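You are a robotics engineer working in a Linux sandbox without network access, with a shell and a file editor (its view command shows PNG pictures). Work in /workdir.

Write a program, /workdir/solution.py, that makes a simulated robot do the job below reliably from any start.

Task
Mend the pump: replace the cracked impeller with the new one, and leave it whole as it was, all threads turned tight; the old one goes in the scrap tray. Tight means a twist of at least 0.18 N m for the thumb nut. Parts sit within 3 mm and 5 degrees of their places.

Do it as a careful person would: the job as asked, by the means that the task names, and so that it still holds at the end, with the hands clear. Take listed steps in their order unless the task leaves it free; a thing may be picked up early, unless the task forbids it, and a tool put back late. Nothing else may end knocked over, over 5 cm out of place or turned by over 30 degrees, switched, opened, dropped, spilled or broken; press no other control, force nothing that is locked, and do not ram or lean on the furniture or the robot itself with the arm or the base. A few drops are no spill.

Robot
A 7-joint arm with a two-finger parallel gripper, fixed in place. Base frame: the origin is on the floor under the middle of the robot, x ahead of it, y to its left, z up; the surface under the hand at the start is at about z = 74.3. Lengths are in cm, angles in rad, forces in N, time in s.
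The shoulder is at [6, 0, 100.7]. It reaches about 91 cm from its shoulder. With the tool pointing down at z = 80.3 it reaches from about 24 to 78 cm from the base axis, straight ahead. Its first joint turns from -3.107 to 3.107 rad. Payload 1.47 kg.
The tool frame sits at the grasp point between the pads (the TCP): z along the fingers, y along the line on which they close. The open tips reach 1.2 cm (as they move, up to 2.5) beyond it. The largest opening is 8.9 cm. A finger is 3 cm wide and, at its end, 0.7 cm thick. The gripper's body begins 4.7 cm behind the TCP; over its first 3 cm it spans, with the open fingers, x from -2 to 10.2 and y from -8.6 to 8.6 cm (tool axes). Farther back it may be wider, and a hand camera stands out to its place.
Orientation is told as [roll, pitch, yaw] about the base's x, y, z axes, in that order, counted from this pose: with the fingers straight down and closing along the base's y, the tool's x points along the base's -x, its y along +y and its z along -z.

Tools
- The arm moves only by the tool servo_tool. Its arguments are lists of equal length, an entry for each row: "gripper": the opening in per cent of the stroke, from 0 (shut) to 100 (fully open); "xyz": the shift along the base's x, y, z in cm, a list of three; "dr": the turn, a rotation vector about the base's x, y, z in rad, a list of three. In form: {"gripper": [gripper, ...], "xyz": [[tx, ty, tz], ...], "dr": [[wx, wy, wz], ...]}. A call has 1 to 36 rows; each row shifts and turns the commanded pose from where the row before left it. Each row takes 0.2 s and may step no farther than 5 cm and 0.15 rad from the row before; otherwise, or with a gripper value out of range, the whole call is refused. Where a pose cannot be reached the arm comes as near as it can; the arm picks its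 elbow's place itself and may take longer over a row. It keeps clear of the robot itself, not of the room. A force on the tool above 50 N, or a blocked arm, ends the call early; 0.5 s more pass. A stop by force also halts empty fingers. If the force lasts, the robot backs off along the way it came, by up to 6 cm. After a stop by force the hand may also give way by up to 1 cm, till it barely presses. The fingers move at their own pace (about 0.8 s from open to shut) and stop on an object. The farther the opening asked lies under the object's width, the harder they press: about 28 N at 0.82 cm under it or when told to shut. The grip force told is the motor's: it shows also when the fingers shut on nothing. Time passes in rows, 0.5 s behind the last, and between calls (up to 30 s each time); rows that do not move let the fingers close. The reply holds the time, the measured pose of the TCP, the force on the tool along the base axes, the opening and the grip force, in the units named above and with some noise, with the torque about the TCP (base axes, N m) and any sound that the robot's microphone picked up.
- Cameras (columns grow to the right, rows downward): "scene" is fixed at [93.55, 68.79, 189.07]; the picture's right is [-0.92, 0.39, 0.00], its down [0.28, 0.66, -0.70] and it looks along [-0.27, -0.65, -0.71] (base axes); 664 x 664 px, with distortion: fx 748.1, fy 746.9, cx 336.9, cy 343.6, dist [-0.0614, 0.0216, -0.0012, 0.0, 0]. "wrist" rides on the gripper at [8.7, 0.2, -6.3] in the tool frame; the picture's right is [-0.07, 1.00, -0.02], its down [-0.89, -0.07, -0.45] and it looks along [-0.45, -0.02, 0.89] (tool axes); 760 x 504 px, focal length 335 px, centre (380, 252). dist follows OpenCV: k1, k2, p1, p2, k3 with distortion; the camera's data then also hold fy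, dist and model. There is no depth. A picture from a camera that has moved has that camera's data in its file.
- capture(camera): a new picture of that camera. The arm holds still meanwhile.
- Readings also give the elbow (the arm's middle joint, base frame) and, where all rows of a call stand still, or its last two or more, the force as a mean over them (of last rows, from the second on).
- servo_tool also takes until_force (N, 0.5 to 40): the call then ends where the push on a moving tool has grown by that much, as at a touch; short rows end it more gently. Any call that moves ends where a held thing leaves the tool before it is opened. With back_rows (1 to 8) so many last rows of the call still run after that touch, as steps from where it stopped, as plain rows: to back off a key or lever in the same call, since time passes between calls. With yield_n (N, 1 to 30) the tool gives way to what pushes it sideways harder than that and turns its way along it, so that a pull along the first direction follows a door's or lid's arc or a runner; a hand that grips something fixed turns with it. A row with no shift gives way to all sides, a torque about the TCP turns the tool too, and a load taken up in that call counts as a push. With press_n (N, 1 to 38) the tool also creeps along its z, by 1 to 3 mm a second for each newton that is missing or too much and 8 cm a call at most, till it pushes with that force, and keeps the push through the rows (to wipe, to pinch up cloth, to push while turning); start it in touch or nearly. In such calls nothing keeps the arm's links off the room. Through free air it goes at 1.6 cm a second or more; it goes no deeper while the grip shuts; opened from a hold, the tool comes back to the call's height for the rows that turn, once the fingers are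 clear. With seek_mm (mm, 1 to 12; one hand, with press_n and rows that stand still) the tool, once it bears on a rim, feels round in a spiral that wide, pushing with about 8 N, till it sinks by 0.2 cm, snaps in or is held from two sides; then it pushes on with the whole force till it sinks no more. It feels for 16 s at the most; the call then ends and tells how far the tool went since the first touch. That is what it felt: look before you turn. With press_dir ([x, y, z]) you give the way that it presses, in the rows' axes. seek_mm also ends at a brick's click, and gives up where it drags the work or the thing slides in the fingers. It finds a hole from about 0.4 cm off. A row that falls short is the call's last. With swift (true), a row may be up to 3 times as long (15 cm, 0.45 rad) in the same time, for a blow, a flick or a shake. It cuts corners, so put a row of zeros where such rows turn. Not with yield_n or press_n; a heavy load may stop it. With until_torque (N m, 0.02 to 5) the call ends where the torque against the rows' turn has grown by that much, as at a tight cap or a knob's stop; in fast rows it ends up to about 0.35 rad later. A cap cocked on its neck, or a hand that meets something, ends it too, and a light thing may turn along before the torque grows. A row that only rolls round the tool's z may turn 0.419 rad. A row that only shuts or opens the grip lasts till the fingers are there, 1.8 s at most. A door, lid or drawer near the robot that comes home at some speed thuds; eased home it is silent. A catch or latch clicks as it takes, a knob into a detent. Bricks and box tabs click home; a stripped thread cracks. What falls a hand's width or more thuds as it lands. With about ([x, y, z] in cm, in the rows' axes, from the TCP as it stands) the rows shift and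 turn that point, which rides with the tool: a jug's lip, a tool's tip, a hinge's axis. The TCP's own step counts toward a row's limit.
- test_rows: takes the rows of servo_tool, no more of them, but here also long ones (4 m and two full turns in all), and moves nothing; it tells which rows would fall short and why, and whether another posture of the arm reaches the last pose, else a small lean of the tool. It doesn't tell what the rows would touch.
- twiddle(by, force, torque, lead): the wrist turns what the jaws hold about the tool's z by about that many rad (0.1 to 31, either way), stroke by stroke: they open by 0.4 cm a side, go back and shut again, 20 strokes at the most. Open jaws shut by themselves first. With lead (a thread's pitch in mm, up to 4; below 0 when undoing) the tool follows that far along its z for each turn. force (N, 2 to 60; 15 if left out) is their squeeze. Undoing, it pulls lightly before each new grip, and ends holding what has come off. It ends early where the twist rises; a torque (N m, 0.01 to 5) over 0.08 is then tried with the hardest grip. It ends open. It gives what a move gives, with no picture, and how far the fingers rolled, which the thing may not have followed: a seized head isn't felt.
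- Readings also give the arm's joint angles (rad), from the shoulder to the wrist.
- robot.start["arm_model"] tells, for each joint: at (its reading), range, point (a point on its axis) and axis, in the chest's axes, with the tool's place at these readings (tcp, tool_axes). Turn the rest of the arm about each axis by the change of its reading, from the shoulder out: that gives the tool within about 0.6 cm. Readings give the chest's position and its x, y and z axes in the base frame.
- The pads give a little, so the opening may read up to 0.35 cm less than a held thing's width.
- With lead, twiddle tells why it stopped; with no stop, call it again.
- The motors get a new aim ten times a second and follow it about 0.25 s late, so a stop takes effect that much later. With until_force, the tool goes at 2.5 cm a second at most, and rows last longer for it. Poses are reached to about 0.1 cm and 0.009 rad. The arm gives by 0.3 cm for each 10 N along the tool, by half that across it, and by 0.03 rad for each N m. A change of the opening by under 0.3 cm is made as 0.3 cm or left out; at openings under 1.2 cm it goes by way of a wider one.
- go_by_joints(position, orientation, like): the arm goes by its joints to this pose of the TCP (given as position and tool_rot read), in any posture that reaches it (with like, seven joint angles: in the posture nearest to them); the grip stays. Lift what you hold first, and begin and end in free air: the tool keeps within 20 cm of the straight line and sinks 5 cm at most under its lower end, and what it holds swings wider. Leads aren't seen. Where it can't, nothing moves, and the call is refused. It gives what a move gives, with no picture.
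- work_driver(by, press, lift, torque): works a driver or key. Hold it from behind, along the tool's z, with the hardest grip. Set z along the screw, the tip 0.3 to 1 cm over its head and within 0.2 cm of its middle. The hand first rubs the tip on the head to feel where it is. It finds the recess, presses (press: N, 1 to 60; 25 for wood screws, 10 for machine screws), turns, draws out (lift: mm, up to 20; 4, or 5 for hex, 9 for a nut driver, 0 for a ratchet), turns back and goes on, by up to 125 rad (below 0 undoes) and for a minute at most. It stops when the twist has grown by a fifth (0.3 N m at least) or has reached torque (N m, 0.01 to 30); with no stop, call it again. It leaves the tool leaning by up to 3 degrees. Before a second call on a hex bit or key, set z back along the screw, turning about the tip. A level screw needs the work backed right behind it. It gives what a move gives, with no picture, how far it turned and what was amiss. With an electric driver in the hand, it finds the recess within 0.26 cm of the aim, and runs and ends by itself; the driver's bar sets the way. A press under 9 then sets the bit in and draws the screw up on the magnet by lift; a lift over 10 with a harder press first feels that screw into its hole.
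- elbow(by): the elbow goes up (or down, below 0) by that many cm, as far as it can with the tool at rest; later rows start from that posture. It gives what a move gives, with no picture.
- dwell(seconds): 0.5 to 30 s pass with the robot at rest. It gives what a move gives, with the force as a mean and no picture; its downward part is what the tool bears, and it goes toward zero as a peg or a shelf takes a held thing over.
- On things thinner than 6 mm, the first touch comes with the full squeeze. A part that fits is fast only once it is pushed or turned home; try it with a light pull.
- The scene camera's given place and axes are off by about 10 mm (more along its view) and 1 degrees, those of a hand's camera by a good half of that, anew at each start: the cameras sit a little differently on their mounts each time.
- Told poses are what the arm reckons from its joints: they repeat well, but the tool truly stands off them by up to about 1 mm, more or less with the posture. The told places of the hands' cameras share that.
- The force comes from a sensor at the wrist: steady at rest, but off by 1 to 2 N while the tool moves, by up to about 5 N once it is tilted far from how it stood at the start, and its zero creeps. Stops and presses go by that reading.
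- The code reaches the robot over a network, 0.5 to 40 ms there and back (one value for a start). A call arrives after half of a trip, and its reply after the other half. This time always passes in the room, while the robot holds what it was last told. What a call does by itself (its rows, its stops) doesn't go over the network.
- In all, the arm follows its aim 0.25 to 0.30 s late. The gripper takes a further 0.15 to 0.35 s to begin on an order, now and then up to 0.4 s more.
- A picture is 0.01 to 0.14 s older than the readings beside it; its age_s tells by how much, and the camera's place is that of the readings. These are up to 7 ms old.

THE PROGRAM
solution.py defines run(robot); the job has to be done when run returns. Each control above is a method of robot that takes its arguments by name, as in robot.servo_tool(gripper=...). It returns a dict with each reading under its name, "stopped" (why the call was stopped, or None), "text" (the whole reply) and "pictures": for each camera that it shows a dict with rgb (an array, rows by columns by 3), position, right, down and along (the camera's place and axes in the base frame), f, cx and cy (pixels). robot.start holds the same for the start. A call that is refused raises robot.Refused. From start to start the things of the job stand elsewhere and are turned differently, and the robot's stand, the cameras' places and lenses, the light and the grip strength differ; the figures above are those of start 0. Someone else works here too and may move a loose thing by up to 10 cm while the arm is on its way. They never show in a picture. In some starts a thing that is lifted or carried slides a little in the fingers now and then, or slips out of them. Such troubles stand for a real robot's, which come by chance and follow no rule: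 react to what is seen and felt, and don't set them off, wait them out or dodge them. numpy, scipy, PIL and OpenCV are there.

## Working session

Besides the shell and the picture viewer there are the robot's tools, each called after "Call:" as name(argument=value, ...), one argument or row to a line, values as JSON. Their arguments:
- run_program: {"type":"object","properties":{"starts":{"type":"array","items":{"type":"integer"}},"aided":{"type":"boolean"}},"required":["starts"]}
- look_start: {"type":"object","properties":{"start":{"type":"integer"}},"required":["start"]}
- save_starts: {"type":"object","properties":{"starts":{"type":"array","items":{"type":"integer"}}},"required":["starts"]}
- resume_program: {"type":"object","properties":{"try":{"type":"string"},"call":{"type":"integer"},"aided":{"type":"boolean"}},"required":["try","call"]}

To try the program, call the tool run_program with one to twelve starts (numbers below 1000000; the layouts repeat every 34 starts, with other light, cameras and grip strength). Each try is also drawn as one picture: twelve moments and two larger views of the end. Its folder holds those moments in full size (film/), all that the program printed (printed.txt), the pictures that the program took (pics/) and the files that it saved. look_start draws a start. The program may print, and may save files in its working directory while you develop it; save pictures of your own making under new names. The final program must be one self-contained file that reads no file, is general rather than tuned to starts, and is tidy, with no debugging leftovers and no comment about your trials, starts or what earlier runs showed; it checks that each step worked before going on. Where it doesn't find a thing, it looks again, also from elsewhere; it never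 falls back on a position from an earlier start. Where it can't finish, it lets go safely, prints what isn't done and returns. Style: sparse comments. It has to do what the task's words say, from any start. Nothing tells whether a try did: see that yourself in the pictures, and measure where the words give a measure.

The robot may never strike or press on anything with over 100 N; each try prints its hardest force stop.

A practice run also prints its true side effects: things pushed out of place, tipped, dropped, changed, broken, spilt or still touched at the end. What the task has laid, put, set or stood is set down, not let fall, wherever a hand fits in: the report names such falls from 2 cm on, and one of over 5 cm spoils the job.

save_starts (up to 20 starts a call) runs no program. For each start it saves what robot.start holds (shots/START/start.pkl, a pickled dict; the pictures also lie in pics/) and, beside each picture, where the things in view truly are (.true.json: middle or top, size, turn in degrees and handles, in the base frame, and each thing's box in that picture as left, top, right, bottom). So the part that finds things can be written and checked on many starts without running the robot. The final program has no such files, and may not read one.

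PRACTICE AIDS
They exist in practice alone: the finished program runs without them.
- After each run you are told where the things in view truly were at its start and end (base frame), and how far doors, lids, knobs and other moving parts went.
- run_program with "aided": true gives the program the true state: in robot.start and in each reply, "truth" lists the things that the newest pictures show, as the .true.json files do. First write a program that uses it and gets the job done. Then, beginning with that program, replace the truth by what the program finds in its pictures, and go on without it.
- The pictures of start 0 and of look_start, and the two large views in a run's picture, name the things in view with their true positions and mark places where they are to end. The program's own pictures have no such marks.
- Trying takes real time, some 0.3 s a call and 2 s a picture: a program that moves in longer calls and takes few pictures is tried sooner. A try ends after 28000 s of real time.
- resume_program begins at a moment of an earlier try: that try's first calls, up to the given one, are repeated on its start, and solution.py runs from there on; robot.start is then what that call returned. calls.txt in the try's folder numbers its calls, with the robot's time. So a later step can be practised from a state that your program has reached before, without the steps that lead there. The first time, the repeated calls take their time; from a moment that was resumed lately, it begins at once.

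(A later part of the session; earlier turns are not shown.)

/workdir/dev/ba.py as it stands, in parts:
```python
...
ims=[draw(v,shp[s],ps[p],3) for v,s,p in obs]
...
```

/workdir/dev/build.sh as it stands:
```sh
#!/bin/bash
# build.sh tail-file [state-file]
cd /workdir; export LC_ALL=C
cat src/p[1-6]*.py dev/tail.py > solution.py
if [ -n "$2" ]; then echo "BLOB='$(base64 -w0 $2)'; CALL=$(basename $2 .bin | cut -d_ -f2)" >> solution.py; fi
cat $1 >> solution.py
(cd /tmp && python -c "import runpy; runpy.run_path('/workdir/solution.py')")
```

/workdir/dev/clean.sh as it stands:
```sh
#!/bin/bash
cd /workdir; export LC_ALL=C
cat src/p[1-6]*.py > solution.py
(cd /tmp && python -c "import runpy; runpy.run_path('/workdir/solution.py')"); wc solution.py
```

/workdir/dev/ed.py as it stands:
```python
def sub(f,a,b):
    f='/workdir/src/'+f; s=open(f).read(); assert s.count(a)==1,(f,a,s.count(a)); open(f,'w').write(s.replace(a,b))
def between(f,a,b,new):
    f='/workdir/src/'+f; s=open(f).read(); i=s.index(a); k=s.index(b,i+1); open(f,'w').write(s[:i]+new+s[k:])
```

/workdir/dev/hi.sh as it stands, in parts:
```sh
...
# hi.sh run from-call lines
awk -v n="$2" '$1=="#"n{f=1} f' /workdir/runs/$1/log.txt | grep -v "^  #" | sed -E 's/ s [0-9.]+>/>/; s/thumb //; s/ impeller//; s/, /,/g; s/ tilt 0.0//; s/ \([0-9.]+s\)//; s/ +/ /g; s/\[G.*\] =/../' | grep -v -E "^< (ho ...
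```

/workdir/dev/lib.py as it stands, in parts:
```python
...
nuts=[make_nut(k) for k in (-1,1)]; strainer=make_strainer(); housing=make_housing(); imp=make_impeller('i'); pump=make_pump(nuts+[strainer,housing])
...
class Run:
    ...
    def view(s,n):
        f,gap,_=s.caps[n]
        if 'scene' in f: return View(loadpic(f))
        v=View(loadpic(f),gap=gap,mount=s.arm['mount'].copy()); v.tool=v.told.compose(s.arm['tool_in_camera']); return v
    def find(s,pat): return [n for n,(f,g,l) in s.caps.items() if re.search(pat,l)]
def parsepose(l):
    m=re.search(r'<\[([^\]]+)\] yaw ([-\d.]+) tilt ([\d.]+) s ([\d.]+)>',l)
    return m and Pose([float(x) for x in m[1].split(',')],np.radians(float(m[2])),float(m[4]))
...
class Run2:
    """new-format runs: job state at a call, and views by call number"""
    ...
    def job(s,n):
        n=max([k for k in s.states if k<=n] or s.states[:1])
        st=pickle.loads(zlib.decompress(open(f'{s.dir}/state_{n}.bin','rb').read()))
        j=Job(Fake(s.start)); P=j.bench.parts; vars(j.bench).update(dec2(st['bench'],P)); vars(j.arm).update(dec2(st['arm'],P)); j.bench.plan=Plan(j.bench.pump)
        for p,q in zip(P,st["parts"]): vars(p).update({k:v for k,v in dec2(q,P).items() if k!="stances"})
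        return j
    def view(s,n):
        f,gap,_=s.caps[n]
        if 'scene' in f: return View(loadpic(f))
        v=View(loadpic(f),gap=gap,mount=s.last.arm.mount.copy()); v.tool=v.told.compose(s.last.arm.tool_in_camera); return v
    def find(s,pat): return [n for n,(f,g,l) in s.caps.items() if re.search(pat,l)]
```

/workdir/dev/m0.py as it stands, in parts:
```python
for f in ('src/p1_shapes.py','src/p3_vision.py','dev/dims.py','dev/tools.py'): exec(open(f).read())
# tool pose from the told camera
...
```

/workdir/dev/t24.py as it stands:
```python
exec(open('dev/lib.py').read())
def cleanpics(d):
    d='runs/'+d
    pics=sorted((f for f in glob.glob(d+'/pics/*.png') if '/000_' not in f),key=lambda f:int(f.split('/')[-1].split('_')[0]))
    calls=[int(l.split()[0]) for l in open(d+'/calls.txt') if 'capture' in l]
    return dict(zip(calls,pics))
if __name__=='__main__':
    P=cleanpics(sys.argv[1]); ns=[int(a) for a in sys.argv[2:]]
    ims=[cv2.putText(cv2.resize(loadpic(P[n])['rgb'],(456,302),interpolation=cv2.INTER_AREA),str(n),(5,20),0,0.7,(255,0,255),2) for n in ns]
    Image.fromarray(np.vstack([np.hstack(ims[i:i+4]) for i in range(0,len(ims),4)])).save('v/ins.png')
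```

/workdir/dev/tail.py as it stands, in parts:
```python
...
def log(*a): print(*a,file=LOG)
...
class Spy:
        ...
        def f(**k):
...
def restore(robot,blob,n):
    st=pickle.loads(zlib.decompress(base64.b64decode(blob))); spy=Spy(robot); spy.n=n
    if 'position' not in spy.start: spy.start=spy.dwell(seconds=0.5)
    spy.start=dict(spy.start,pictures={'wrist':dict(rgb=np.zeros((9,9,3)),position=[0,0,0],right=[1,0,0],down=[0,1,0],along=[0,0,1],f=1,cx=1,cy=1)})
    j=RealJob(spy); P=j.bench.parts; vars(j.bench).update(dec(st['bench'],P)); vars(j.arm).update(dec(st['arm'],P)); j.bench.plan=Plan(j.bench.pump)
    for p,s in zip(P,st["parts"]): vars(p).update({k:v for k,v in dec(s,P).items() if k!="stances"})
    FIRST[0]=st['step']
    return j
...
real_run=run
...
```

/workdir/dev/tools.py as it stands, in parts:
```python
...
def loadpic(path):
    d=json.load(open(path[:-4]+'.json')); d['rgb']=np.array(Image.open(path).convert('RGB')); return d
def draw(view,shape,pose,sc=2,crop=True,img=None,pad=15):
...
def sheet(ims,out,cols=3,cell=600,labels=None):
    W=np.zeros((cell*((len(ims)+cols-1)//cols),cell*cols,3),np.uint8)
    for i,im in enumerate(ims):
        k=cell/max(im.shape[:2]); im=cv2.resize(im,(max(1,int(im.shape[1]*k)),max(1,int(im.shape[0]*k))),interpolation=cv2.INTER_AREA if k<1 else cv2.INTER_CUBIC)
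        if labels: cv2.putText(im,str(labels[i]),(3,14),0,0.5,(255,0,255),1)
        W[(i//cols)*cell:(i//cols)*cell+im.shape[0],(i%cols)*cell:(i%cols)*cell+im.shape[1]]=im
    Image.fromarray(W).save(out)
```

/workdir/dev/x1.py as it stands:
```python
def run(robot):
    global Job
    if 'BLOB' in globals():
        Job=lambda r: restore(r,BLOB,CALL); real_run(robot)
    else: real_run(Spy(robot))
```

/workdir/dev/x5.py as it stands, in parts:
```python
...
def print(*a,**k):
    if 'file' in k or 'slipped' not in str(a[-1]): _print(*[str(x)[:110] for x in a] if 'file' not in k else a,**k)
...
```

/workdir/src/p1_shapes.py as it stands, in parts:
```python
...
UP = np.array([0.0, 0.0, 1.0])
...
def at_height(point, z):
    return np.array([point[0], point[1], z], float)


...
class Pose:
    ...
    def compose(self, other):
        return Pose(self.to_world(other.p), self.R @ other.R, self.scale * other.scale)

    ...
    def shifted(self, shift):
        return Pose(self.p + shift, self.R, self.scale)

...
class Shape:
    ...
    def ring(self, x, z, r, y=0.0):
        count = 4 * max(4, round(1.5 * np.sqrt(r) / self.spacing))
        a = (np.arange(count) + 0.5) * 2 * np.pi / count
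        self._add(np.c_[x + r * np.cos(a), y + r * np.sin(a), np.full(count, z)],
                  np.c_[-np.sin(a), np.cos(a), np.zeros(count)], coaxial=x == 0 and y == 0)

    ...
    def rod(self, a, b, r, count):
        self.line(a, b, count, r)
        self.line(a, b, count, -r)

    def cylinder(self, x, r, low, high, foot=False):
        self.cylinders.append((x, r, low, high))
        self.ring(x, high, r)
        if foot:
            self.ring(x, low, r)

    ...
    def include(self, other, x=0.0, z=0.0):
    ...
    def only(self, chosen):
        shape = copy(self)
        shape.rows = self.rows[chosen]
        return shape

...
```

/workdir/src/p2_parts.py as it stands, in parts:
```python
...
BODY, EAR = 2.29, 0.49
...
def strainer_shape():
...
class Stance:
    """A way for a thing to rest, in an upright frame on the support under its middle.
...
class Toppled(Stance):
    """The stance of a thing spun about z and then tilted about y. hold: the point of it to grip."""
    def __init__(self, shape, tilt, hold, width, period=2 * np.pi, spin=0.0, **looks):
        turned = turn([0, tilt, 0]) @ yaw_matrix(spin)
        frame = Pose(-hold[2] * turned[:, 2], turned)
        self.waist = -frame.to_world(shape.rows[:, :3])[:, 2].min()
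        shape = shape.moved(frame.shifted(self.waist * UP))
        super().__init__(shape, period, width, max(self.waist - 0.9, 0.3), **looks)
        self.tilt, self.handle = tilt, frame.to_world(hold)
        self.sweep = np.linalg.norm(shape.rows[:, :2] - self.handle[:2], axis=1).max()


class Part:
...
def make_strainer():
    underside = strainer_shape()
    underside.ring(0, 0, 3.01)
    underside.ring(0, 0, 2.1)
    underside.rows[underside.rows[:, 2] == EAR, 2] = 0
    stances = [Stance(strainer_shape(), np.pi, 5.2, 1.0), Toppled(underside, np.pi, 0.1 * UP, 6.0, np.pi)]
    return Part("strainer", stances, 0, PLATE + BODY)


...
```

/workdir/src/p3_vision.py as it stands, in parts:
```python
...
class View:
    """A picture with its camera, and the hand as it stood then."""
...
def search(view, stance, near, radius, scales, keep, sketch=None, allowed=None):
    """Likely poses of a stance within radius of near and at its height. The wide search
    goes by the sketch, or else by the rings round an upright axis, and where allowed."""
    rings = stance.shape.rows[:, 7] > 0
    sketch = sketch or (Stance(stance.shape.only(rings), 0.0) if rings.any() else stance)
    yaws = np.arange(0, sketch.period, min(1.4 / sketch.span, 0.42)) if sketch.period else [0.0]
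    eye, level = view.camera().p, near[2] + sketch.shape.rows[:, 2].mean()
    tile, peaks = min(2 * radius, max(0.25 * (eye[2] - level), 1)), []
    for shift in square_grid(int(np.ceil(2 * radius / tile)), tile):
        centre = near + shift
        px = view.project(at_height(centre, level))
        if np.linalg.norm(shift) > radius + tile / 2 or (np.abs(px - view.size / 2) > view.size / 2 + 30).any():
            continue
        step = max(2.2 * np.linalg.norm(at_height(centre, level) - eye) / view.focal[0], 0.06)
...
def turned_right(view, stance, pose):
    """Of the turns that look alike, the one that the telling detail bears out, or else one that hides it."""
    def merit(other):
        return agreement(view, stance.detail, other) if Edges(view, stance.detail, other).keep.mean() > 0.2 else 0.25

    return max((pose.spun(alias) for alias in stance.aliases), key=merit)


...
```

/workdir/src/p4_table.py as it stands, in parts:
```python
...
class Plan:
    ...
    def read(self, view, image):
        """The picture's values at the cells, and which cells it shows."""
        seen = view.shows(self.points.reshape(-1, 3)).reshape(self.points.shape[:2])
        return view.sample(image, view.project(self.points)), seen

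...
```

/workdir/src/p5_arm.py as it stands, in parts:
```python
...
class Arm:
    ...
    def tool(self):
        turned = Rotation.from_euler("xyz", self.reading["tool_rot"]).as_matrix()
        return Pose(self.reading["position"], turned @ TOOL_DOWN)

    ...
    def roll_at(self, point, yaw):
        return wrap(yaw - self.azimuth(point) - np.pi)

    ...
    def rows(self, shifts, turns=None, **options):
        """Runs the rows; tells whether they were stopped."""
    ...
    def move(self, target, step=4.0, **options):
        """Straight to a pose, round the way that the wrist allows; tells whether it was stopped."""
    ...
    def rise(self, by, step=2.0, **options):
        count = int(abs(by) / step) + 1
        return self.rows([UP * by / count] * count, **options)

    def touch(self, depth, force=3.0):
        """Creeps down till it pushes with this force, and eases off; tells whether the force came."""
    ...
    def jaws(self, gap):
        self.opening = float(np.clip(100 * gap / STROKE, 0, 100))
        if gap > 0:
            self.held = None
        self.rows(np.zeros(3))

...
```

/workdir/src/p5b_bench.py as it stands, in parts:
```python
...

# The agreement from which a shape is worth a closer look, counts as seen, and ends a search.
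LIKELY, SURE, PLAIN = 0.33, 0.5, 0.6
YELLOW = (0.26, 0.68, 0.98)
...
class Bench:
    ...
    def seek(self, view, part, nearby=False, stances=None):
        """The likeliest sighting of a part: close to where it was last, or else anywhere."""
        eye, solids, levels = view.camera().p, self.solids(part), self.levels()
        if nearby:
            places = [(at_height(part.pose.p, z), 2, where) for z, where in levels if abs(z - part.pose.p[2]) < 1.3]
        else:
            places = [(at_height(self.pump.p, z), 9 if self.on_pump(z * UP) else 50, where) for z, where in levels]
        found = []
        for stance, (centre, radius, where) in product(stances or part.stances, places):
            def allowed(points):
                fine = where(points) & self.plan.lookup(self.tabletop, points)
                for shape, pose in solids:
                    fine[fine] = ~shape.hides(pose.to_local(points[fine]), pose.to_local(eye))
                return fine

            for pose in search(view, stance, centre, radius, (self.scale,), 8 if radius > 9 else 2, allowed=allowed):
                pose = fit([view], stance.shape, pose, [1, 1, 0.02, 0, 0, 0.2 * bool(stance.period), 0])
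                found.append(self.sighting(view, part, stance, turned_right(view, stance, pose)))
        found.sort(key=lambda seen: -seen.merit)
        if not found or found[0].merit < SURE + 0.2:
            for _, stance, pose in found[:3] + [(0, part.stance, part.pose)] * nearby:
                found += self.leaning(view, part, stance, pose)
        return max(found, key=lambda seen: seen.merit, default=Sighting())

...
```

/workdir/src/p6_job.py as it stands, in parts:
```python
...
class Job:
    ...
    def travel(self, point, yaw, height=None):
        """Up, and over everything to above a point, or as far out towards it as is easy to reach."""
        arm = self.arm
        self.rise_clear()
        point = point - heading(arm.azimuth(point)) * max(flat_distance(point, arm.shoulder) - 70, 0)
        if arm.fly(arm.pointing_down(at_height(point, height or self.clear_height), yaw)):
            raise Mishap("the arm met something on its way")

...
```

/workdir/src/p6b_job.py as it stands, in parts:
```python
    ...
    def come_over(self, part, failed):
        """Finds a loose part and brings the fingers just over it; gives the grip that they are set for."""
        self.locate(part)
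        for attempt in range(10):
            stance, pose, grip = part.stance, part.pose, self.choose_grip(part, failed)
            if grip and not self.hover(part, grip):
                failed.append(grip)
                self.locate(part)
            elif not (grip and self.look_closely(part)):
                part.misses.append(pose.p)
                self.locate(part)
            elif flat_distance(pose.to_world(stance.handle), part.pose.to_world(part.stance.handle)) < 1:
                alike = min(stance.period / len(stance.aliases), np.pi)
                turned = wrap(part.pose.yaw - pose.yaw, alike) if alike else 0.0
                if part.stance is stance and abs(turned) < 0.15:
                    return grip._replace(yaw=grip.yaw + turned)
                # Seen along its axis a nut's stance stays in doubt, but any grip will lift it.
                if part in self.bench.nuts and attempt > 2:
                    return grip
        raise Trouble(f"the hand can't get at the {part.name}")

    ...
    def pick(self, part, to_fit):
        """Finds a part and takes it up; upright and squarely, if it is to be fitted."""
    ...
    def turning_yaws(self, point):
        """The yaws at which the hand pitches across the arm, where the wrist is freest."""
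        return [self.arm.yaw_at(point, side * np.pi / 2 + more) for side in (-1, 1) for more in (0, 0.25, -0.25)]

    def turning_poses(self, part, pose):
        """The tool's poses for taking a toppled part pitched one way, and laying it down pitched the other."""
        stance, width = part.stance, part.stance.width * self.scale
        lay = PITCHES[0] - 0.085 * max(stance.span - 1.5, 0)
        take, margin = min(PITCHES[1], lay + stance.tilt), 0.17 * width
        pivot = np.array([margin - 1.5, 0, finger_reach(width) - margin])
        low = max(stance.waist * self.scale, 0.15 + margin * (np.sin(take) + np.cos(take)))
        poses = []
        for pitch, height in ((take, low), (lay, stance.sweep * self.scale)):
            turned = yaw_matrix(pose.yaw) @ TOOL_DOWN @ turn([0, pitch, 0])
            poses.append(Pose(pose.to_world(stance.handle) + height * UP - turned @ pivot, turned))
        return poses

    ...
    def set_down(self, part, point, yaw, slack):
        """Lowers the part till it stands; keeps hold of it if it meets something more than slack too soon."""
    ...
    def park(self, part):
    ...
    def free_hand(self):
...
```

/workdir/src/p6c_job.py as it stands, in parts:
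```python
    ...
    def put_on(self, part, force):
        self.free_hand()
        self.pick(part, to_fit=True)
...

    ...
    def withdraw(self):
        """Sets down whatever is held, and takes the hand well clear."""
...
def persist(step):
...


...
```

View /workdir/v/ins.png

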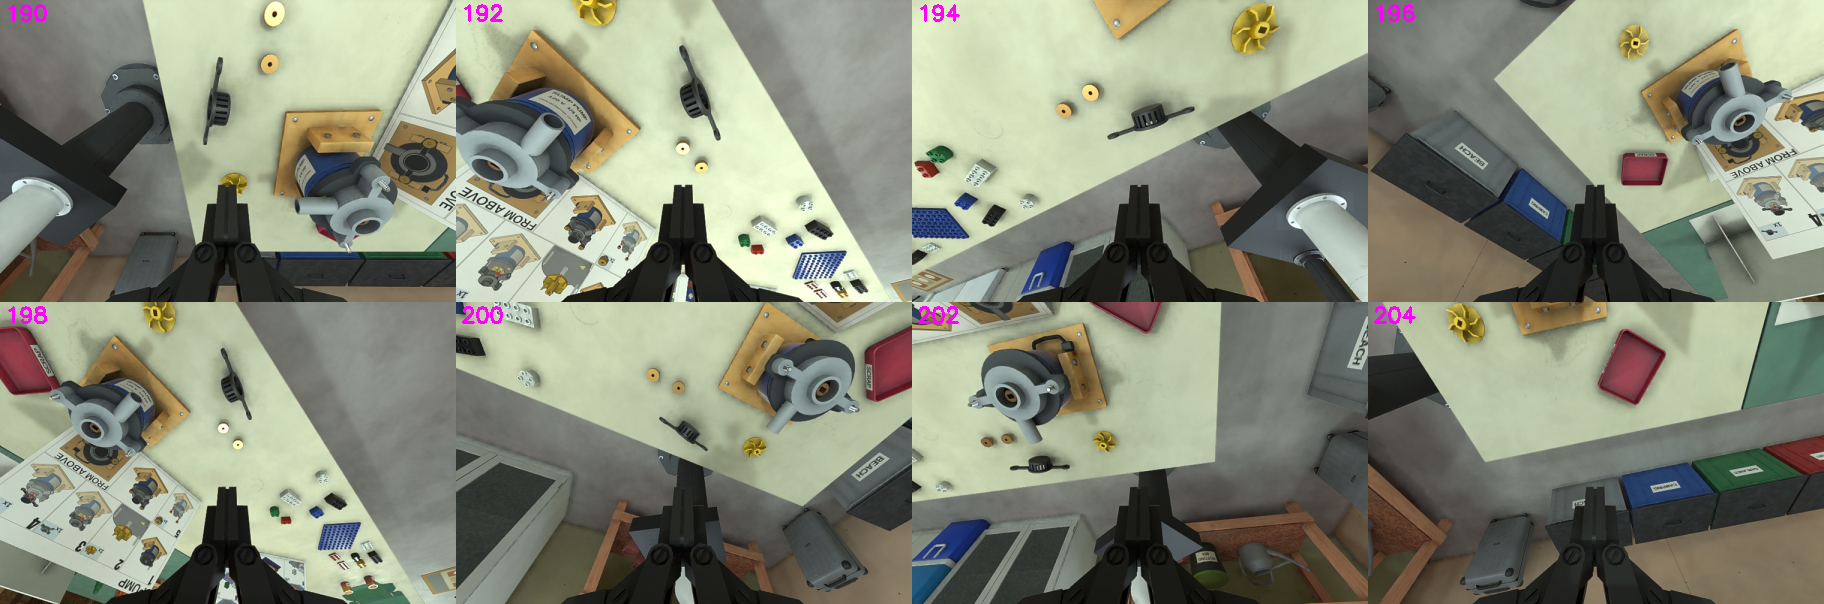

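```bash
cd /workdir && cat > /tmp/e.py <<'E'
exec(open('/workdir/dev/ed.py').read())
sub('p2_parts.py','''    return Part("strainer", stances''','''    cage = strainer_shape()
    cage.ring(0, 0, 3.01)
    cage.rod(0.2 * UP, 2.9 * UP, 2.5, 6)
    stances += [Toppled(cage, 1.77, 2.6 * UP, 5.2, spin=np.pi / 2 + rolled) for rolled in (0.0, -0.25, 0.25)]
    return Part("strainer", stances''')
sub('p2_parts.py','''        self.sweep = np.linalg.norm(shape.rows[:, :2] - self.handle[:2], axis=1).max()''','''        self.sweep = np.linalg.norm((shape.rows[:, :3] - self.handle - self.waist * UP)[:, [0, 2]], axis=1).max()''')
sub('p6b_job.py','0.085 * max(stance.span - 1.5, 0)','0.085 * max(min(stance.span, stance.sweep) - 1.5, 0)')
E
python - <<'E'
exec(open('/workdir/dev/lib.py').read())
print([(p.name,[round(s.sweep,2) for s in p.stances[1:]]) for p in (nuts[0],strainer,housing,imp)])
E
python /tmp/e.py; python - <<'E'
exec(open('/workdir/dev/lib.py').read())
print([(p.name,[(round(s.sweep,2),round(s.span,2)) for s in p.stances[1:]]) for p in (nuts[0],strainer,housing,imp)])
E
dev/build.sh dev/x1.py
```

```text
[('thumb nut', [np.float64(1.3), np.float64(1.38), np.float64(1.38), np.float64(1.38)]), ('strainer', [np.float64(7.48)]), ('housing', [np.float64(10.88)]), ('i', [np.float64(2.9)])]
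[('thumb nut', [(np.float64(1.38), np.float64(1.3)), (np.float64(1.38), np.float64(1.38)), (np.float64(1.38), np.float64(1.38)), (np.float64(1.38), np.float64(1.38))]), ('strainer', [(np.float64(7.48), np.float64(7.48)), (np.float64(3.97), np.float64(7.77)), (np.float64(3.98), np.float64(7.67)), (np.float64(3.98), np.float64(7.67))]), ('housing', [(np.float64(10.42), np.float64(8.22))]), ('i', [(np.float64(2.89), np.float64(2.9))])]
```

Call:
run_program(
  starts=[7019],
  aided=true,
)

```text
start 7019: the program ran to its end; ended at 1139 s after 613 calls; force stops 0; side effects: none; picture: runs/044_start7019/film.png
truly, at the start (base frame, cm): new impeller middle [44.5, -25.8, 74.8], turned 10.0 degrees; pump housing middle [60.6, -29.7, 87.9], turned -128.0 degrees; pump strainer middle [62.4, -31.1, 89.7], turned -128.0 degrees; thumb nut middle [66.4, -25.9, 89.6], turned -128.0 degrees; thumb nut middle [58.4, -36.3, 89.6], turned -128.0 degrees; sump scrap top [59.2, -54.1, 73.9], turned -163.0 degrees
truly, at the end (base frame, cm): pump housing middle [60.6, -29.7, 87.9], turned -128.0 degrees; pump strainer middle [62.3, -31.1, 89.7], turned -128.0 degrees; thumb nut middle [66.4, -25.9, 89.6], turned 63.0 degrees; thumb nut middle [58.4, -36.3, 89.6], turned -24.0 degrees; cracked impeller middle [58.8, -53.8, 75.2], turned -93.0 degrees; sump scrap top [59.2, -54.1, 73.9], turned -163.0 degrees; scrap tray middle [59.2, -54.1, 74.8], turned -163.0 degrees; leaflet middle [86.9, -32.1, 85.9], turned -130.0 degrees
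#467 step 10 the thumb nut slipped from the fingers
The pump is mended, and the cracked impeller is in the scrap tray.
```

```bash
cd /workdir && N=$(grep -m1 "^> park strainer" runs/044_start7019/log.txt | awk '{print $NF}'); cat > dev/t25.py <<E
exec(open('dev/t24.py').read().replace("__name__=='__main__'","0"))
r=Run2(44,7019); P=cleanpics('043_start7019')
j=r.job($N); p=j.bench.strainer
for n in (190,192,194,198,200):
    v=View(loadpic(P[n]),gap=0,mount=r.last.arm.mount.copy()); v.tool=v.told.compose(r.last.arm.tool_in_camera)
    t=time.time(); s=j.bench.seek(v,p); print(n,s,p.stances.index(s.stance),round(time.time()-t,1))
E
python dev/t25.py
cat > dev/x7.py <<'E'
def run(robot):
    global Job
    j=restore(robot,BLOB,CALL); p=j.arm.held; j.arm.held=None; p.pose=j.arm.tool.compose(p.in_hand)
    j.bench.nuts[0].pose.p[:2]=[64.1,-9.5]; j.bench.nuts[1].pose.p[:2]=[67.8,-4.8]
    Job=lambda r:j; real_run(robot)
E
dev/build.sh dev/x7.py runs/044_start7019/state_$N.bin
```

```text
190 0.61 st1.77 <[54.78, -10.43, 73.56] yaw -50.4 tilt 0.0 s 1.021> 4 46.1
192 0.62 st1.77 <[54.8, -10.48, 73.56] yaw -53.5 tilt 0.0 s 1.021> 2 44.4
194 0.55 st1.77 <[54.86, -10.54, 73.55] yaw -52.2 tilt 0.0 s 1.021> 4 27.9
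198 0.70 st1.77 <[54.86, -10.49, 73.56] yaw -53.7 tilt 0.0 s 1.021> 2 36.4
200 0.68 st1.77 <[54.81, -10.51, 73.55] yaw -52.5 tilt 0.0 s 1.021> 4 38.7
```

Call:
resume_program(
  try="043_start7019",
  call=187,
)

```text
start 7019: the program ran to its end; ended at 1125 s after 393 calls; force stops 0; side effects: none; picture: runs/045_start7019/film.png
truly, at the start (base frame, cm): new impeller middle [44.5, -25.8, 74.8], turned 10.0 degrees; pump housing middle [60.6, -29.7, 87.9], turned -128.0 degrees; pump strainer middle [62.4, -31.1, 89.7], turned -128.0 degrees; thumb nut middle [66.4, -25.9, 89.6], turned -128.0 degrees; thumb nut middle [58.4, -36.3, 89.6], turned -128.0 degrees; sump scrap top [59.2, -54.1, 73.9], turned -163.0 degrees
truly, at the end (base frame, cm): pump housing middle [60.6, -29.7, 87.9], turned -128.0 degrees; pump strainer middle [62.4, -31.1, 89.7], turned -128.0 degrees; thumb nut middle [66.4, -25.9, 89.6], turned 60.0 degrees; thumb nut middle [58.4, -36.3, 89.6], turned 57.0 degrees; cracked impeller middle [58.7, -54.0, 75.2], turned -89.0 degrees; sump scrap top [59.2, -54.3, 73.9], turned -163.0 degrees; scrap tray middle [59.2, -54.3, 74.8], turned -163.0 degrees; leaflet middle [86.9, -32.1, 85.9], turned -130.0 degrees
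#379 step 8 the strainer slipped from the fingers
The pump is mended, and the cracked impeller is in the scrap tray.
```

```bash
cd /workdir; ls runs | tail -3; grep -v "^  #" runs/045_start7019/log.txt | awk '/STEP 3/{f=1} /STEP 4/{f=0} /STEP 8/{f=1} /STEP 9/{f=0} f' | sed -E 's/ s [0-9.]+>/>/; s/, /,/g; s/ +/ /g' | grep -v -E "^< (hover|close_on).*True|^> (locate|come_over)" | cut -c1-110 | head -50
```

```text
043_start7033
044_start7019
045_start7019
=== STEP 3 take off the strainer @ 191
< seek strainer True [st0.00] = 0.10 st0.00 <[55.24,-10.65,84.86] yaw -126.0 tilt 5.3> 
< seek strainer = 0.63 st1.77 <[54.75,-10.48,73.56] yaw -50.4 tilt 0.0> (37.5s) 
< choose_grip strainer [] = G(-0.88,0.00,0.00) 
< seek strainer = 0.56 st1.77 <[55.11,-10.33,73.65] yaw -53.4 tilt 9.3> (2.5s) 
< choose_grip strainer [] = G(-0.93,0.00,0.00) 
< seek strainer = 0.58 st1.77 <[55.16,-10.32,73.68] yaw -53.0 tilt 9.8> (2.7s) 
=== STEP 8 fit the strainer @ 359
< seek strainer True [st1.77] = 0.62 st1.77 <[54.56,-10.62,73.55] yaw -53.9 tilt 0.0> 
< choose_grip strainer [] = G(-0.94,0.00,0.00) 
< seek strainer = 0.56 st1.77 <[55.16,-10.31,73.68] yaw -53.1 tilt 9.6> (2.7s) 
< can_turn strainer = False 
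< is_square strainer = False 
> park strainer @ 374
< choose_spot strainer [] = [[54.39,-12.15,73.56],4.22] 
< check_grip strainer = True <[0.03,-0.0,-3.76] yaw 1.5 tilt 2.9>
!!! Mishap the strainer slipped from the fingers
=== STEP 8 fit the strainer @ 379
< seek strainer True [st1.77] = 0.10 st1.77 <[53.89,-12.54,81.0] yaw -115.5 tilt 5.7> 
< seek strainer = 0.81 st0.00 <[54.12,-13.36,73.55] yaw 164.9 tilt 0.0> (41.4s) 
< choose_grip strainer [] = G(2.88,0.00,0.00) 
< seek strainer = 0.83 st0.00 <[54.18,-13.37,73.56] yaw 164.9 tilt 0.0> (3.3s) 
< can_turn strainer = False 
< is_square strainer = True 
> insert strainer @ 391
< check_grip strainer = True (1.6s) <[0.1,-0.05,-3.15] yaw 0.0 tilt 1.0>
< is_square strainer = True 
< check_grip strainer = True (1.4s) <[0.08,-0.05,-3.14] yaw -0.0 tilt 1.0>
< is_square strainer = True 
> press_home strainer 8 @ 401
seated strainer 0.71 [0.01 0.05 0.01] -0.3
< shows_seated strainer = True 
```

```bash
cd /workdir && grep -E "^  #(37[2-9]) " runs/045_start7019/log.txt | sed -E 's/ q \[[^]]*\]//; s/ r \[[^]]*\]//' | cut -c1-200; cat > dev/x7.py <<'E'
def run(robot):
    j=restore(robot,BLOB,CALL); p=j.arm.held; j.arm.held=None; p.pose=j.arm.tool.compose(p.in_hand)
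    j.bench.nuts[0].pose.p[:2]=[64.1,-9.5]; j.bench.nuts[1].pose.p[:2]=[67.8,-4.8]
    def step():
        try: j.put_on(p,8)
        except Trouble as e: log('!!!',e); print(e); raise
    persist(step); j.withdraw()
E
N=$(grep -m1 "^> park strainer" runs/044_start7019/log.txt | awk '{print $NF}'); dev/build.sh dev/x7.py runs/044_start7019/state_$N.bin
```

```text
  #372 servo 1 [0.0, 0.0, 0.0, 0.0]  t 677.7 p [54.96, -10.43, 77.41] F [-0.1, -0.4, 0.3] T 0.02 gap 5.28 27.9 
  #373 servo 2 [0.0, 0.0, 0.6, 0.0]  t 678.6 p [54.93, -10.45, 78.0] F [0.2, -0.3, -0.5] T 0.01 gap 5.28 27.9 
  #374 servo 6 [0.01, -0.01, 3.0, 0.0]  t 680.3 p [54.99, -10.39, 81.06] F [0.2, -0.4, -0.3] T 0.01 gap 5.28 27.8 
  #375 servo 7 [0.07, -0.04, 15.83, 0.0]  t 682.5 p [55.03, -10.45, 96.93] F [0.1, -0.4, -0.3] T 0.01 gap 5.28 27.2 
  #376 go_by 0  {'sition': [54.08, -12.98, 96.89]} t 684.5 p [54.08, -13.0, 96.93] F [0.1, -0.6, -0.5] T 0.02 gap 5.28 28.0 
  #377 capture
  #378 servo 6 [0.28, 0.68, -18.41, -0.0] {'_force': 5} t 690.5 p [54.24, -12.55, 84.89] F [0.2, -0.6, 0.5] T 0.01 gap 3.84 1.7 ['heard: thud', 'stopped in row 4: the held thing left the tool; the com
  #379 dwell 0  {'econds': 3} t 694.0 p [54.24, -12.54, 84.88] F [0.2, -0.4, -0.2] T 0.02 gap 0.0 22.4 
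```

Call:
resume_program(
  try="043_start7019",
  call=187,
)

```text
start 7019: the program ran to its end; ended at 517 s after 58 calls; force stops 0; side effects: none; picture: runs/046_start7019/film.png
truly, at the start (base frame, cm): new impeller middle [44.5, -25.8, 74.8], turned 10.0 degrees; pump housing middle [60.6, -29.7, 87.9], turned -128.0 degrees; pump strainer middle [62.4, -31.1, 89.7], turned -128.0 degrees; thumb nut middle [66.4, -25.9, 89.6], turned -128.0 degrees; thumb nut middle [58.4, -36.3, 89.6], turned -128.0 degrees; sump scrap top [59.2, -54.1, 73.9], turned -163.0 degrees
truly, at the end (base frame, cm): new impeller middle [44.5, -25.8, 74.8], turned 10.0 degrees; pump housing middle [60.6, -29.7, 87.9], turned -128.0 degrees; pump strainer middle [62.4, -31.1, 89.7], turned -128.0 degrees; thumb nut middle [64.1, -9.5, 74.3], turned 54.0 degrees; thumb nut middle [67.8, -4.8, 74.3], turned 67.0 degrees; sump scrap top [59.2, -54.1, 73.9], turned -163.0 degrees; leaflet middle [86.9, -32.1, 85.9], turned -130.0 degrees; scrap tray middle [59.2, -54.1, 74.8], turned -163.0 degrees
the strainer slipped from the fingers
```

```bash
cd /workdir && grep -v "^  #" runs/046_start7019/log.txt | sed -E 's/ s [0-9.]+>/>/; s/, /,/g; s/ +/ /g' | grep -v -E "^< (hover|close_on|is_square).*True|^> (locate|come_over)" | cut -c1-110 | head -22; grep -B3 -E "dwell" runs/046_start7019/log.txt | sed -E 's/ q \[[^]]*\]//' | cut -c1-220
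```

```text
< seek strainer True [st0.00] = 0.10 st0.00 <[55.77,-10.55,85.59] yaw -126.9 tilt 10.8> 
< seek strainer = 0.63 st1.77 <[54.75,-10.44,73.56] yaw -50.4 tilt 0.0> (63.3s) 
< choose_grip strainer [] = G(-0.88,0.00,0.00) 
< seek strainer = 0.56 st1.77 <[54.65,-10.72,73.62] yaw -50.6 tilt 5.3> (4.5s) 
< can_turn strainer = False 
!!! the strainer slipped from the fingers
< seek strainer True [st1.77] = 0.09 st1.77 <[54.01,-10.33,76.83] yaw -50.8 tilt 9.9> 
< seek strainer = 0.83 st0.00 <[54.08,-9.29,73.55] yaw 56.2 tilt 0.0> (57.7s) 
< choose_grip strainer [] = G(-2.16,0.00,0.00) 
< seek strainer = 0.77 st0.00 <[54.09,-9.21,73.56] yaw 56.3 tilt 0.0> (3.1s) 
< can_turn strainer = False 
> insert strainer @ 216
< check_grip strainer = True (1.6s) <[0.05,-0.04,-3.17] yaw 0.0 tilt 0.0>
< check_grip strainer = True (1.7s) <[0.04,-0.05,-3.17] yaw 0.0 tilt 0.8>
< check_grip strainer = True (1.9s) <[0.07,-0.04,-3.2] yaw 4.2 tilt 1.2>
> press_home strainer 8 @ 236
seated strainer 0.68 [ 0.02 0.05 -0.01] 0.0
< shows_seated strainer = True 
> withdraw @ 247
< close_on strainer G(-0.88,0.00,0.00) = True  
  #202 servo 2 [0.0, 0.0, 0.6, 0.0]  t 414.8 p [54.7, -10.62, 77.96] r [-0.004, 0.002, -0.885] F [0.3, -0.3, -0.3] T 0.0 gap 5.21 27.2 
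  #203 servo 6 [0.01, 0.0, 3.0, 0.0]  t 416.4 p [54.68, -10.52, 80.99] r [-0.009, 0.002, -0.885] F [0.4, -0.4, 0.0] T 0.0 gap 4.12 0.1 ['stopped in row 6: the held thing left the tool; the commanded pose is now the measu
  #204 dwell 0  {'econds': 3} t 419.9 p [54.66, -10.54, 80.96] r [-0.009, 0.004, -0.885] F [0.3, -0.4, -0.1] T 0.0 gap 0.0 15.8 
```

```bash
cd /workdir && grep "STEP 4" runs/042_start6024/log.txt; cat > dev/x8.py <<'E'
def run(robot):
    j=restore(robot,BLOB,CALL); b=j.bench; p=b.strainer; arm=j.arm
    def topple():
        # stand it where there is room, ears across the turning direction
        j.pick(p,True)
        pt=at_height(p.pose.p,b.table); yaw=j.turning_yaws(pt)[3]
        held=arm.tool.compose(p.in_hand).yaw-arm.yaw
        hy=min((yaw+np.pi/2-held,yaw-np.pi/2-held),key=lambda y:abs(arm.roll_at(pt,y)))
        j.set_down(p,pt,hy,0.6)
        p.stance=p.stances[2]; take,lay=j.turning_poses(p,Pose(pt,yaw,j.scale))
        arm.jaws(7.0); j.travel(lay.p,yaw); arm.move(lay.shifted(UP*3),until_force=8); arm.move(lay.shifted(-UP*1.3*j.scale),step=0.4,until_force=4)
        arm.jaws(0); arm.rise(4); arm.move(take.shifted(UP*2.5),step=0.5); arm.touch(4); arm.jaws(7.0); arm.rise(8,step=0.5)
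        p.pose=Pose(pt,yaw,j.scale)
    def guard(f,*a):
        def g():
            try: j.free_hand(); f(*a)
            except Trouble as e: log('!!!',e); print(e); raise
        persist(g)
    for k in range(2):
        log('=== topple'); guard(topple)
        for _ in range(2-k):
            log('=== plain'); guard(lambda:(j.pick(p,False),j.park(p)))
        log('=== right'); guard(lambda:(j.pick(p,True),j.park(p)))
    j.withdraw()
E
N=$(grep -m1 "STEP 4" runs/042_start6024/log.txt | awk '{print $NF}'); dev/build.sh dev/x8.py runs/042_start6024/state_$N.bin
```

```text
=== STEP 4 take off the housing @ 160
```

Call:
resume_program(
  try="042_start6024",
  call=160,
)

```text
start 6024: the program ran to its end; ended at 935 s after 215 calls; force stops 0; side effects: none; picture: runs/047_start6024/film.png
truly, at the start (base frame, cm): new impeller middle [40.7, -32.2, 76.3], turned 99.0 degrees; pump housing middle [53.2, -25.4, 88.9], turned -120.0 degrees; pump strainer middle [55.2, -26.5, 90.7], turned -120.0 degrees; thumb nut middle [58.4, -21.0, 90.7], turned -120.0 degrees; thumb nut middle [51.9, -32.0, 90.7], turned -120.0 degrees; sump scrap top [50.5, -46.5, 75.4], turned -138.0 degrees
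truly, at the end (base frame, cm): new impeller middle [40.7, -32.2, 76.3], turned 99.0 degrees; pump housing middle [53.3, -25.5, 88.9], turned -120.0 degrees; pump strainer middle [66.3, -7.6, 76.3], turned -120.0 degrees; thumb nut middle [59.5, -3.5, 75.8], turned 170.0 degrees; thumb nut middle [54.0, -4.9, 75.8], turned -175.0 degrees; cracked impeller middle [55.2, -26.5, 88.6], turned -120.0 degrees; sump scrap top [50.5, -46.5, 75.4], turned -138.0 degrees; leaflet middle [86.7, -24.5, 87.9], turned -111.0 degrees; green round brick middle [73.8, 20.7, 76.1], turned -113.0 degrees; white two-by-four brick middle [63.9, 24.1, 76.1], turned -146.0 degrees
```

```bash
cd /workdir && grep -v "^  #" runs/047_start6024/log.txt | sed -E 's/ s [0-9.]+>/>/; s/, /,/g; s/ +/ /g; s/strainer //; s/ \([0-9.]+s\)//; s/ tilt 0.0//' | grep -v -E "^< (hover|close_on|is_square|set_down|check_grip).*True|^> (locate|come_over|park)|choose_" | cut -c1-90 | head -60
```

```text
=== topple
< seek True [st0.00] = 0.83 st0.00 <[66.32,-7.59,75.07] yaw 60.1> 
< seek = 0.74 st0.00 <[66.38,-7.53,75.09] yaw 60.0> 
< can_turn = False 
=== plain
< seek True [st1.77] = 0.62 st1.77 <[67.09,-9.3,75.07] yaw -97.7> 
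< seek = 0.57 st1.77 <[67.16,-9.57,75.21] yaw -97.2 tilt 3.0> 
=== plain
< seek True [st1.77] = 0.57 st1.77 <[44.77,-8.72,75.07] yaw -117.0 tilt 7.9> 
< seek = 0.59 st1.77 <[44.61,-8.47,75.07] yaw -112.4> 
< seek True [st1.77] = 0.71 st1.77 <[44.74,-8.53,75.07] yaw -114.9> 
< seek = 0.49 st1.77 <[44.32,-8.47,75.15] yaw -113.9 tilt 6.0> 
< seek = 0.51 st1.77 <[44.83,-8.71,75.19] yaw -117.2 tilt 7.6> 
< seek = 0.51 st1.77 <[44.33,-8.47,75.17] yaw -114.2 tilt 6.5> 
< seek = 0.52 st1.77 <[44.81,-8.71,75.18] yaw -117.2 tilt 7.6> 
< seek = 0.51 st1.77 <[44.32,-8.44,75.18] yaw -114.3 tilt 6.5> 
< seek = 0.51 st1.77 <[44.55,-8.53,75.06] yaw -116.3> 
=== right
< seek True [st1.77] = 0.61 st1.77 <[44.32,-8.49,75.07] yaw -115.9> 
< seek = 0.54 st1.77 <[44.5,-8.63,75.17] yaw -115.5 tilt 4.3> 
< can_turn = True 
> turn_over @ 254
< seek True [st0.00] = 0.84 st0.00 <[44.61,-8.33,75.06] yaw 170.3> 
< seek = 0.83 st0.00 <[44.67,-8.33,75.09] yaw 170.1> 
< can_turn = False 
=== topple
< seek True [st0.00] = 0.85 st0.00 <[66.2,-7.65,75.07] yaw 59.8> 
< seek = 0.73 st0.00 <[66.3,-7.57,75.07] yaw 59.8> 
< can_turn = False 
=== plain
< seek True [st1.77] = 0.56 st1.77 <[67.2,-9.31,75.13] yaw -91.7 tilt 10.9> 
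< seek = 0.64 st1.77 <[66.8,-9.14,75.07] yaw -87.5> 
< seek = 0.55 st1.77 <[66.66,-9.38,75.15] yaw -88.8 tilt 3.6> 
=== right
< seek True [st1.77] = 0.61 st1.77 <[44.76,-8.5,75.07] yaw -117.4> 
< seek = 0.52 st1.77 <[44.88,-8.66,75.18] yaw -117.4 tilt 3.6> 
< can_turn = True 
> turn_over @ 340
< seek True [st0.00] = 0.84 st0.00 <[44.95,-8.41,75.07] yaw 169.7> 
< seek = 0.83 st0.00 <[45.04,-8.39,75.08] yaw 169.6> 
< can_turn = False 
> withdraw @ 373
```

```bash
cd /workdir && cat > dev/t27.py <<'E'
exec(open('dev/lib.py').read())
r=Run2(47,6024); ims=[]
ns=r.find(r'seek +strainer = 0\.[45]\d st1.77')
for n in ns[:1]+ns[2:4]+ns[-1:]:
    j=r.job(n); p=j.bench.strainer; p.pose=parsepose(r.caps[n][2]); p.stance=p.stances[2]; v=r.view(n)
    s=j.bench.seek(v,p,True); print(n,s,p.stances.index(s.stance))
    v.rgb=(255*(v.rgb/255)**0.5).astype(np.uint8); ims.append(draw(v,s.stance.shape,s.pose))
sheet(ims,'v/o.png',2,560)
im=np.array(Image.open('v/o.png')); Image.fromarray(im[im.any((1,2))]).save('v/o.png')
E
python dev/t27.py
```

```text
195 0.57 st1.77 <[67.16, -9.59, 75.22] yaw -97.1 tilt 3.3 s 0.992> 2
222 0.51 st1.77 <[44.83, -8.71, 75.19] yaw -117.2 tilt 7.6 s 0.992> 2
225 0.51 st1.77 <[44.33, -8.47, 75.17] yaw -114.2 tilt 6.5 s 0.992> 4
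340 0.52 st1.77 <[44.88, -8.66, 75.18] yaw -117.3 tilt 3.6 s 0.992> 4
```

View /workdir/v/o.png

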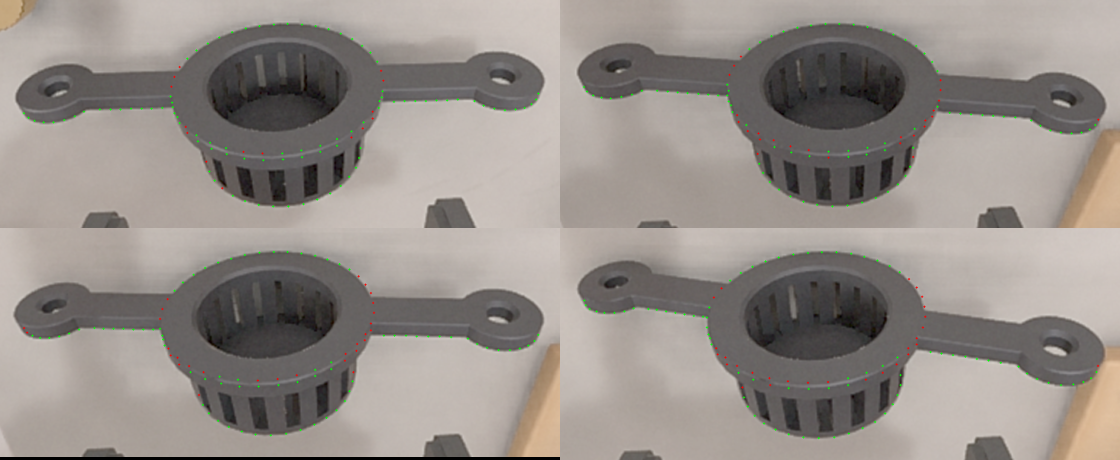

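```bash
cd /workdir && cat > /tmp/e.py <<'E'
exec(open('/workdir/dev/ed.py').read())
between('p2_parts.py','    cage = strainer_shape()','    return Part("strainer"','''    all_round = strainer_shape()
    all_round = all_round.only(all_round.rows[:, 2] >= EAR)
    all_round.include(underside.only(underside.rows[:, 2] == 0))
    all_round.cylinder(0, 3.01, 0, EAR)
    all_round.rod(0.2 * UP, 2.9 * UP, 2.5, 6)
    stances += [Toppled(all_round, 1.77, 2.6 * UP, 5.2, spin=np.pi / 2 + rolled) for rolled in (0.0, -0.22, 0.22)]
''')
sub('p6b_job.py','if part.stance is stance and abs(turned) < 0.15:','if part.stance.tilt == stance.tilt and abs(turned) < 0.15:')
E
python /tmp/e.py; python dev/t27.py; python dev/t25.py
```

```text
195 0.52 st1.77 <[67.16, -9.6, 75.12] yaw -97.1 tilt 3.0 s 0.992> 2
222 0.49 st1.77 <[44.83, -8.73, 75.08] yaw -117.0 tilt 7.6 s 0.992> 2
225 0.49 st1.77 <[44.84, -8.73, 75.09] yaw -117.0 tilt 7.4 s 0.992> 2
340 0.48 st1.77 <[44.94, -8.72, 75.07] yaw -117.6 tilt 4.5 s 0.992> 4
190 0.65 st1.77 <[54.8, -10.4, 73.55] yaw -50.6 tilt 0.0 s 1.021> 4 105.1
192 0.62 st1.77 <[54.84, -10.43, 73.55] yaw -50.2 tilt 0.0 s 1.021> 4 103.2
194 0.66 st1.77 <[54.84, -10.53, 73.55] yaw -52.0 tilt 0.0 s 1.021> 4 67.0
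198 0.66 st1.77 <[54.87, -10.44, 73.55] yaw -50.1 tilt 0.0 s 1.021> 4 87.7
200 0.72 st1.77 <[54.82, -10.5, 73.55] yaw -51.9 tilt 0.0 s 1.021> 4 96.8
```

```bash
cd /workdir && cat > /tmp/e.py <<'E'
exec(open('/workdir/dev/ed.py').read())
sub('p5b_bench.py','''# The agreement from which a shape is worth a closer look, counts as seen, and ends a search.
LIKELY, SURE, PLAIN = 0.33, 0.5, 0.6''','''# The agreement from which a shape is worth a closer look, counts as seen, needs no other view, and no other stance.
LIKELY, SURE, PLAIN, CERTAIN = 0.33, 0.5, 0.6, 0.76''')
sub('p5b_bench.py','''turned_right(view, stance, pose)))
        found.sort''','''turned_right(view, stance, pose)))
            if not nearby and any(seen.merit > CERTAIN for seen in found):
                break
        found.sort''')
sub('p3_vision.py','''    sketch = sketch or (Stance(stance.shape.only(rings), 0.0) if rings.any() else stance)
''','''    thinned = stance.shape.only(slice(None, None, 3 if len(rings) > 300 else 1))
    sketch = sketch or (Stance(stance.shape.only(rings), 0.0) if rings.any() else Stance(thinned, stance.period))
''')
E
python /tmp/e.py; python - <<'E'
exec(open('/workdir/dev/lib.py').read())
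print([(p.name,[len(s.shape.rows) for s in p.stances]) for p in (nuts[0],strainer,housing,imp)])
E
python dev/t25.py; N=$(grep -m1 "STEP 4" runs/042_start6024/log.txt | awk '{print $NF}'); dev/build.sh dev/x8.py runs/042_start6024/state_$N.bin
```

```text
[('thumb nut', [176, 176, 176, 176, 176]), ('strainer', [184, 260, 380, 380, 380]), ('housing', [328, 276]), ('i', [216, 124])]
190 0.65 st1.77 <[54.8, -10.4, 73.55] yaw -50.6 tilt 0.0 s 1.021> 4 56.6
192 0.61 st1.77 <[54.84, -10.44, 73.55] yaw -50.2 tilt 0.0 s 1.021> 4 52.5
194 0.66 st1.77 <[54.84, -10.53, 73.55] yaw -52.0 tilt 0.0 s 1.021> 4 33.5
198 0.65 st1.77 <[54.87, -10.44, 73.55] yaw -50.2 tilt 0.0 s 1.021> 4 41.4
200 0.71 st1.77 <[54.82, -10.5, 73.55] yaw -51.9 tilt 0.0 s 1.021> 4 46.7
```

Call:
resume_program(
  try="042_start6024",
  call=160,
)

```text
start 6024: the program ran to its end; ended at 1458 s after 258 calls; force stops 0; side effects: none; picture: runs/048_start6024/film.png
truly, at the start (base frame, cm): new impeller middle [40.7, -32.2, 76.3], turned 99.0 degrees; pump housing middle [53.2, -25.4, 88.9], turned -120.0 degrees; pump strainer middle [55.2, -26.5, 90.7], turned -120.0 degrees; thumb nut middle [58.4, -21.0, 90.7], turned -120.0 degrees; thumb nut middle [51.9, -32.0, 90.7], turned -120.0 degrees; sump scrap top [50.5, -46.5, 75.4], turned -138.0 degrees
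truly, at the end (base frame, cm): new impeller middle [40.7, -32.2, 76.3], turned 99.0 degrees; pump housing middle [53.2, -25.4, 88.9], turned -120.0 degrees; pump strainer middle [66.3, -7.6, 76.3], turned 60.0 degrees; thumb nut middle [59.5, -3.5, 75.8], turned 170.0 degrees; thumb nut middle [54.0, -4.9, 75.8], turned -175.0 degrees; cracked impeller middle [55.2, -26.5, 88.6], turned -120.0 degrees; sump scrap top [50.5, -46.5, 75.4], turned -138.0 degrees; leaflet middle [86.7, -24.5, 87.9], turned -111.0 degrees; green round brick middle [73.8, 20.7, 76.1], turned -113.0 degrees; white two-by-four brick middle [63.9, 24.1, 76.1], turned -146.0 degrees
```

```bash
cd /workdir && grep -v "^  #" runs/048_start6024/log.txt | grep -E "===|seek|turn_over|!!!" | sed -E 's/ <\[.*//; s/ +/ /g; s/< seek strainer (True \[[^]]*\] )?= //' | tr '\n' ';'; echo; dev/clean.sh; awk 'length>120' solution.py | wc -l
```

```text
=== topple;0.83 st0.00;0.74 st0.00;=== plain;0.19 st1.77;0.80 st1.77;0.47 st1.77;0.21 st1.77;0.10 st1.77;0.38 st1.77;0.48 st1.77;0.57 st1.77;0.51 st1.77;0.57 st0.00;0.26 st1.77;0.63 st3.14;0.65 st3.14;=== plain;0.78 st3.14;0.56 st3.14;=== right;0.79 st3.14;0.57 st3.14;> turn_over strainer @ 254;0.18 st1.77;0.83 st0.00;0.75 st0.00;=== topple;0.85 st0.00;0.73 st0.00;=== plain;0.57 st1.77;0.68 st1.77;0.52 st1.77;0.21 st1.77;0.09 st1.77;0.34 st1.77;0.53 st1.77;0.52 st1.77;0.55 st1.77;0.69 st1.77;0.20 st1.77;0.09 st1.77;0.36 st1.77;0.47 st1.77;0.56 st1.77;0.36 st1.77;0.61 st1.77;0.15 st1.77;0.11 st1.77;0.36 st1.77;0.49 st1.77;0.58 st1.77;0.48 st1.77;0.51 st1.77;0.24 st1.77;0.50 st1.77;-0.49 st1.77;0.75 st1.77;0.49 st1.77;=== right;0.62 st1.77;0.59 st1.77;> turn_over strainer @ 383;0.83 st0.00;0.82 st0.00;
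 1812  9585 84159 solution.py
0
```

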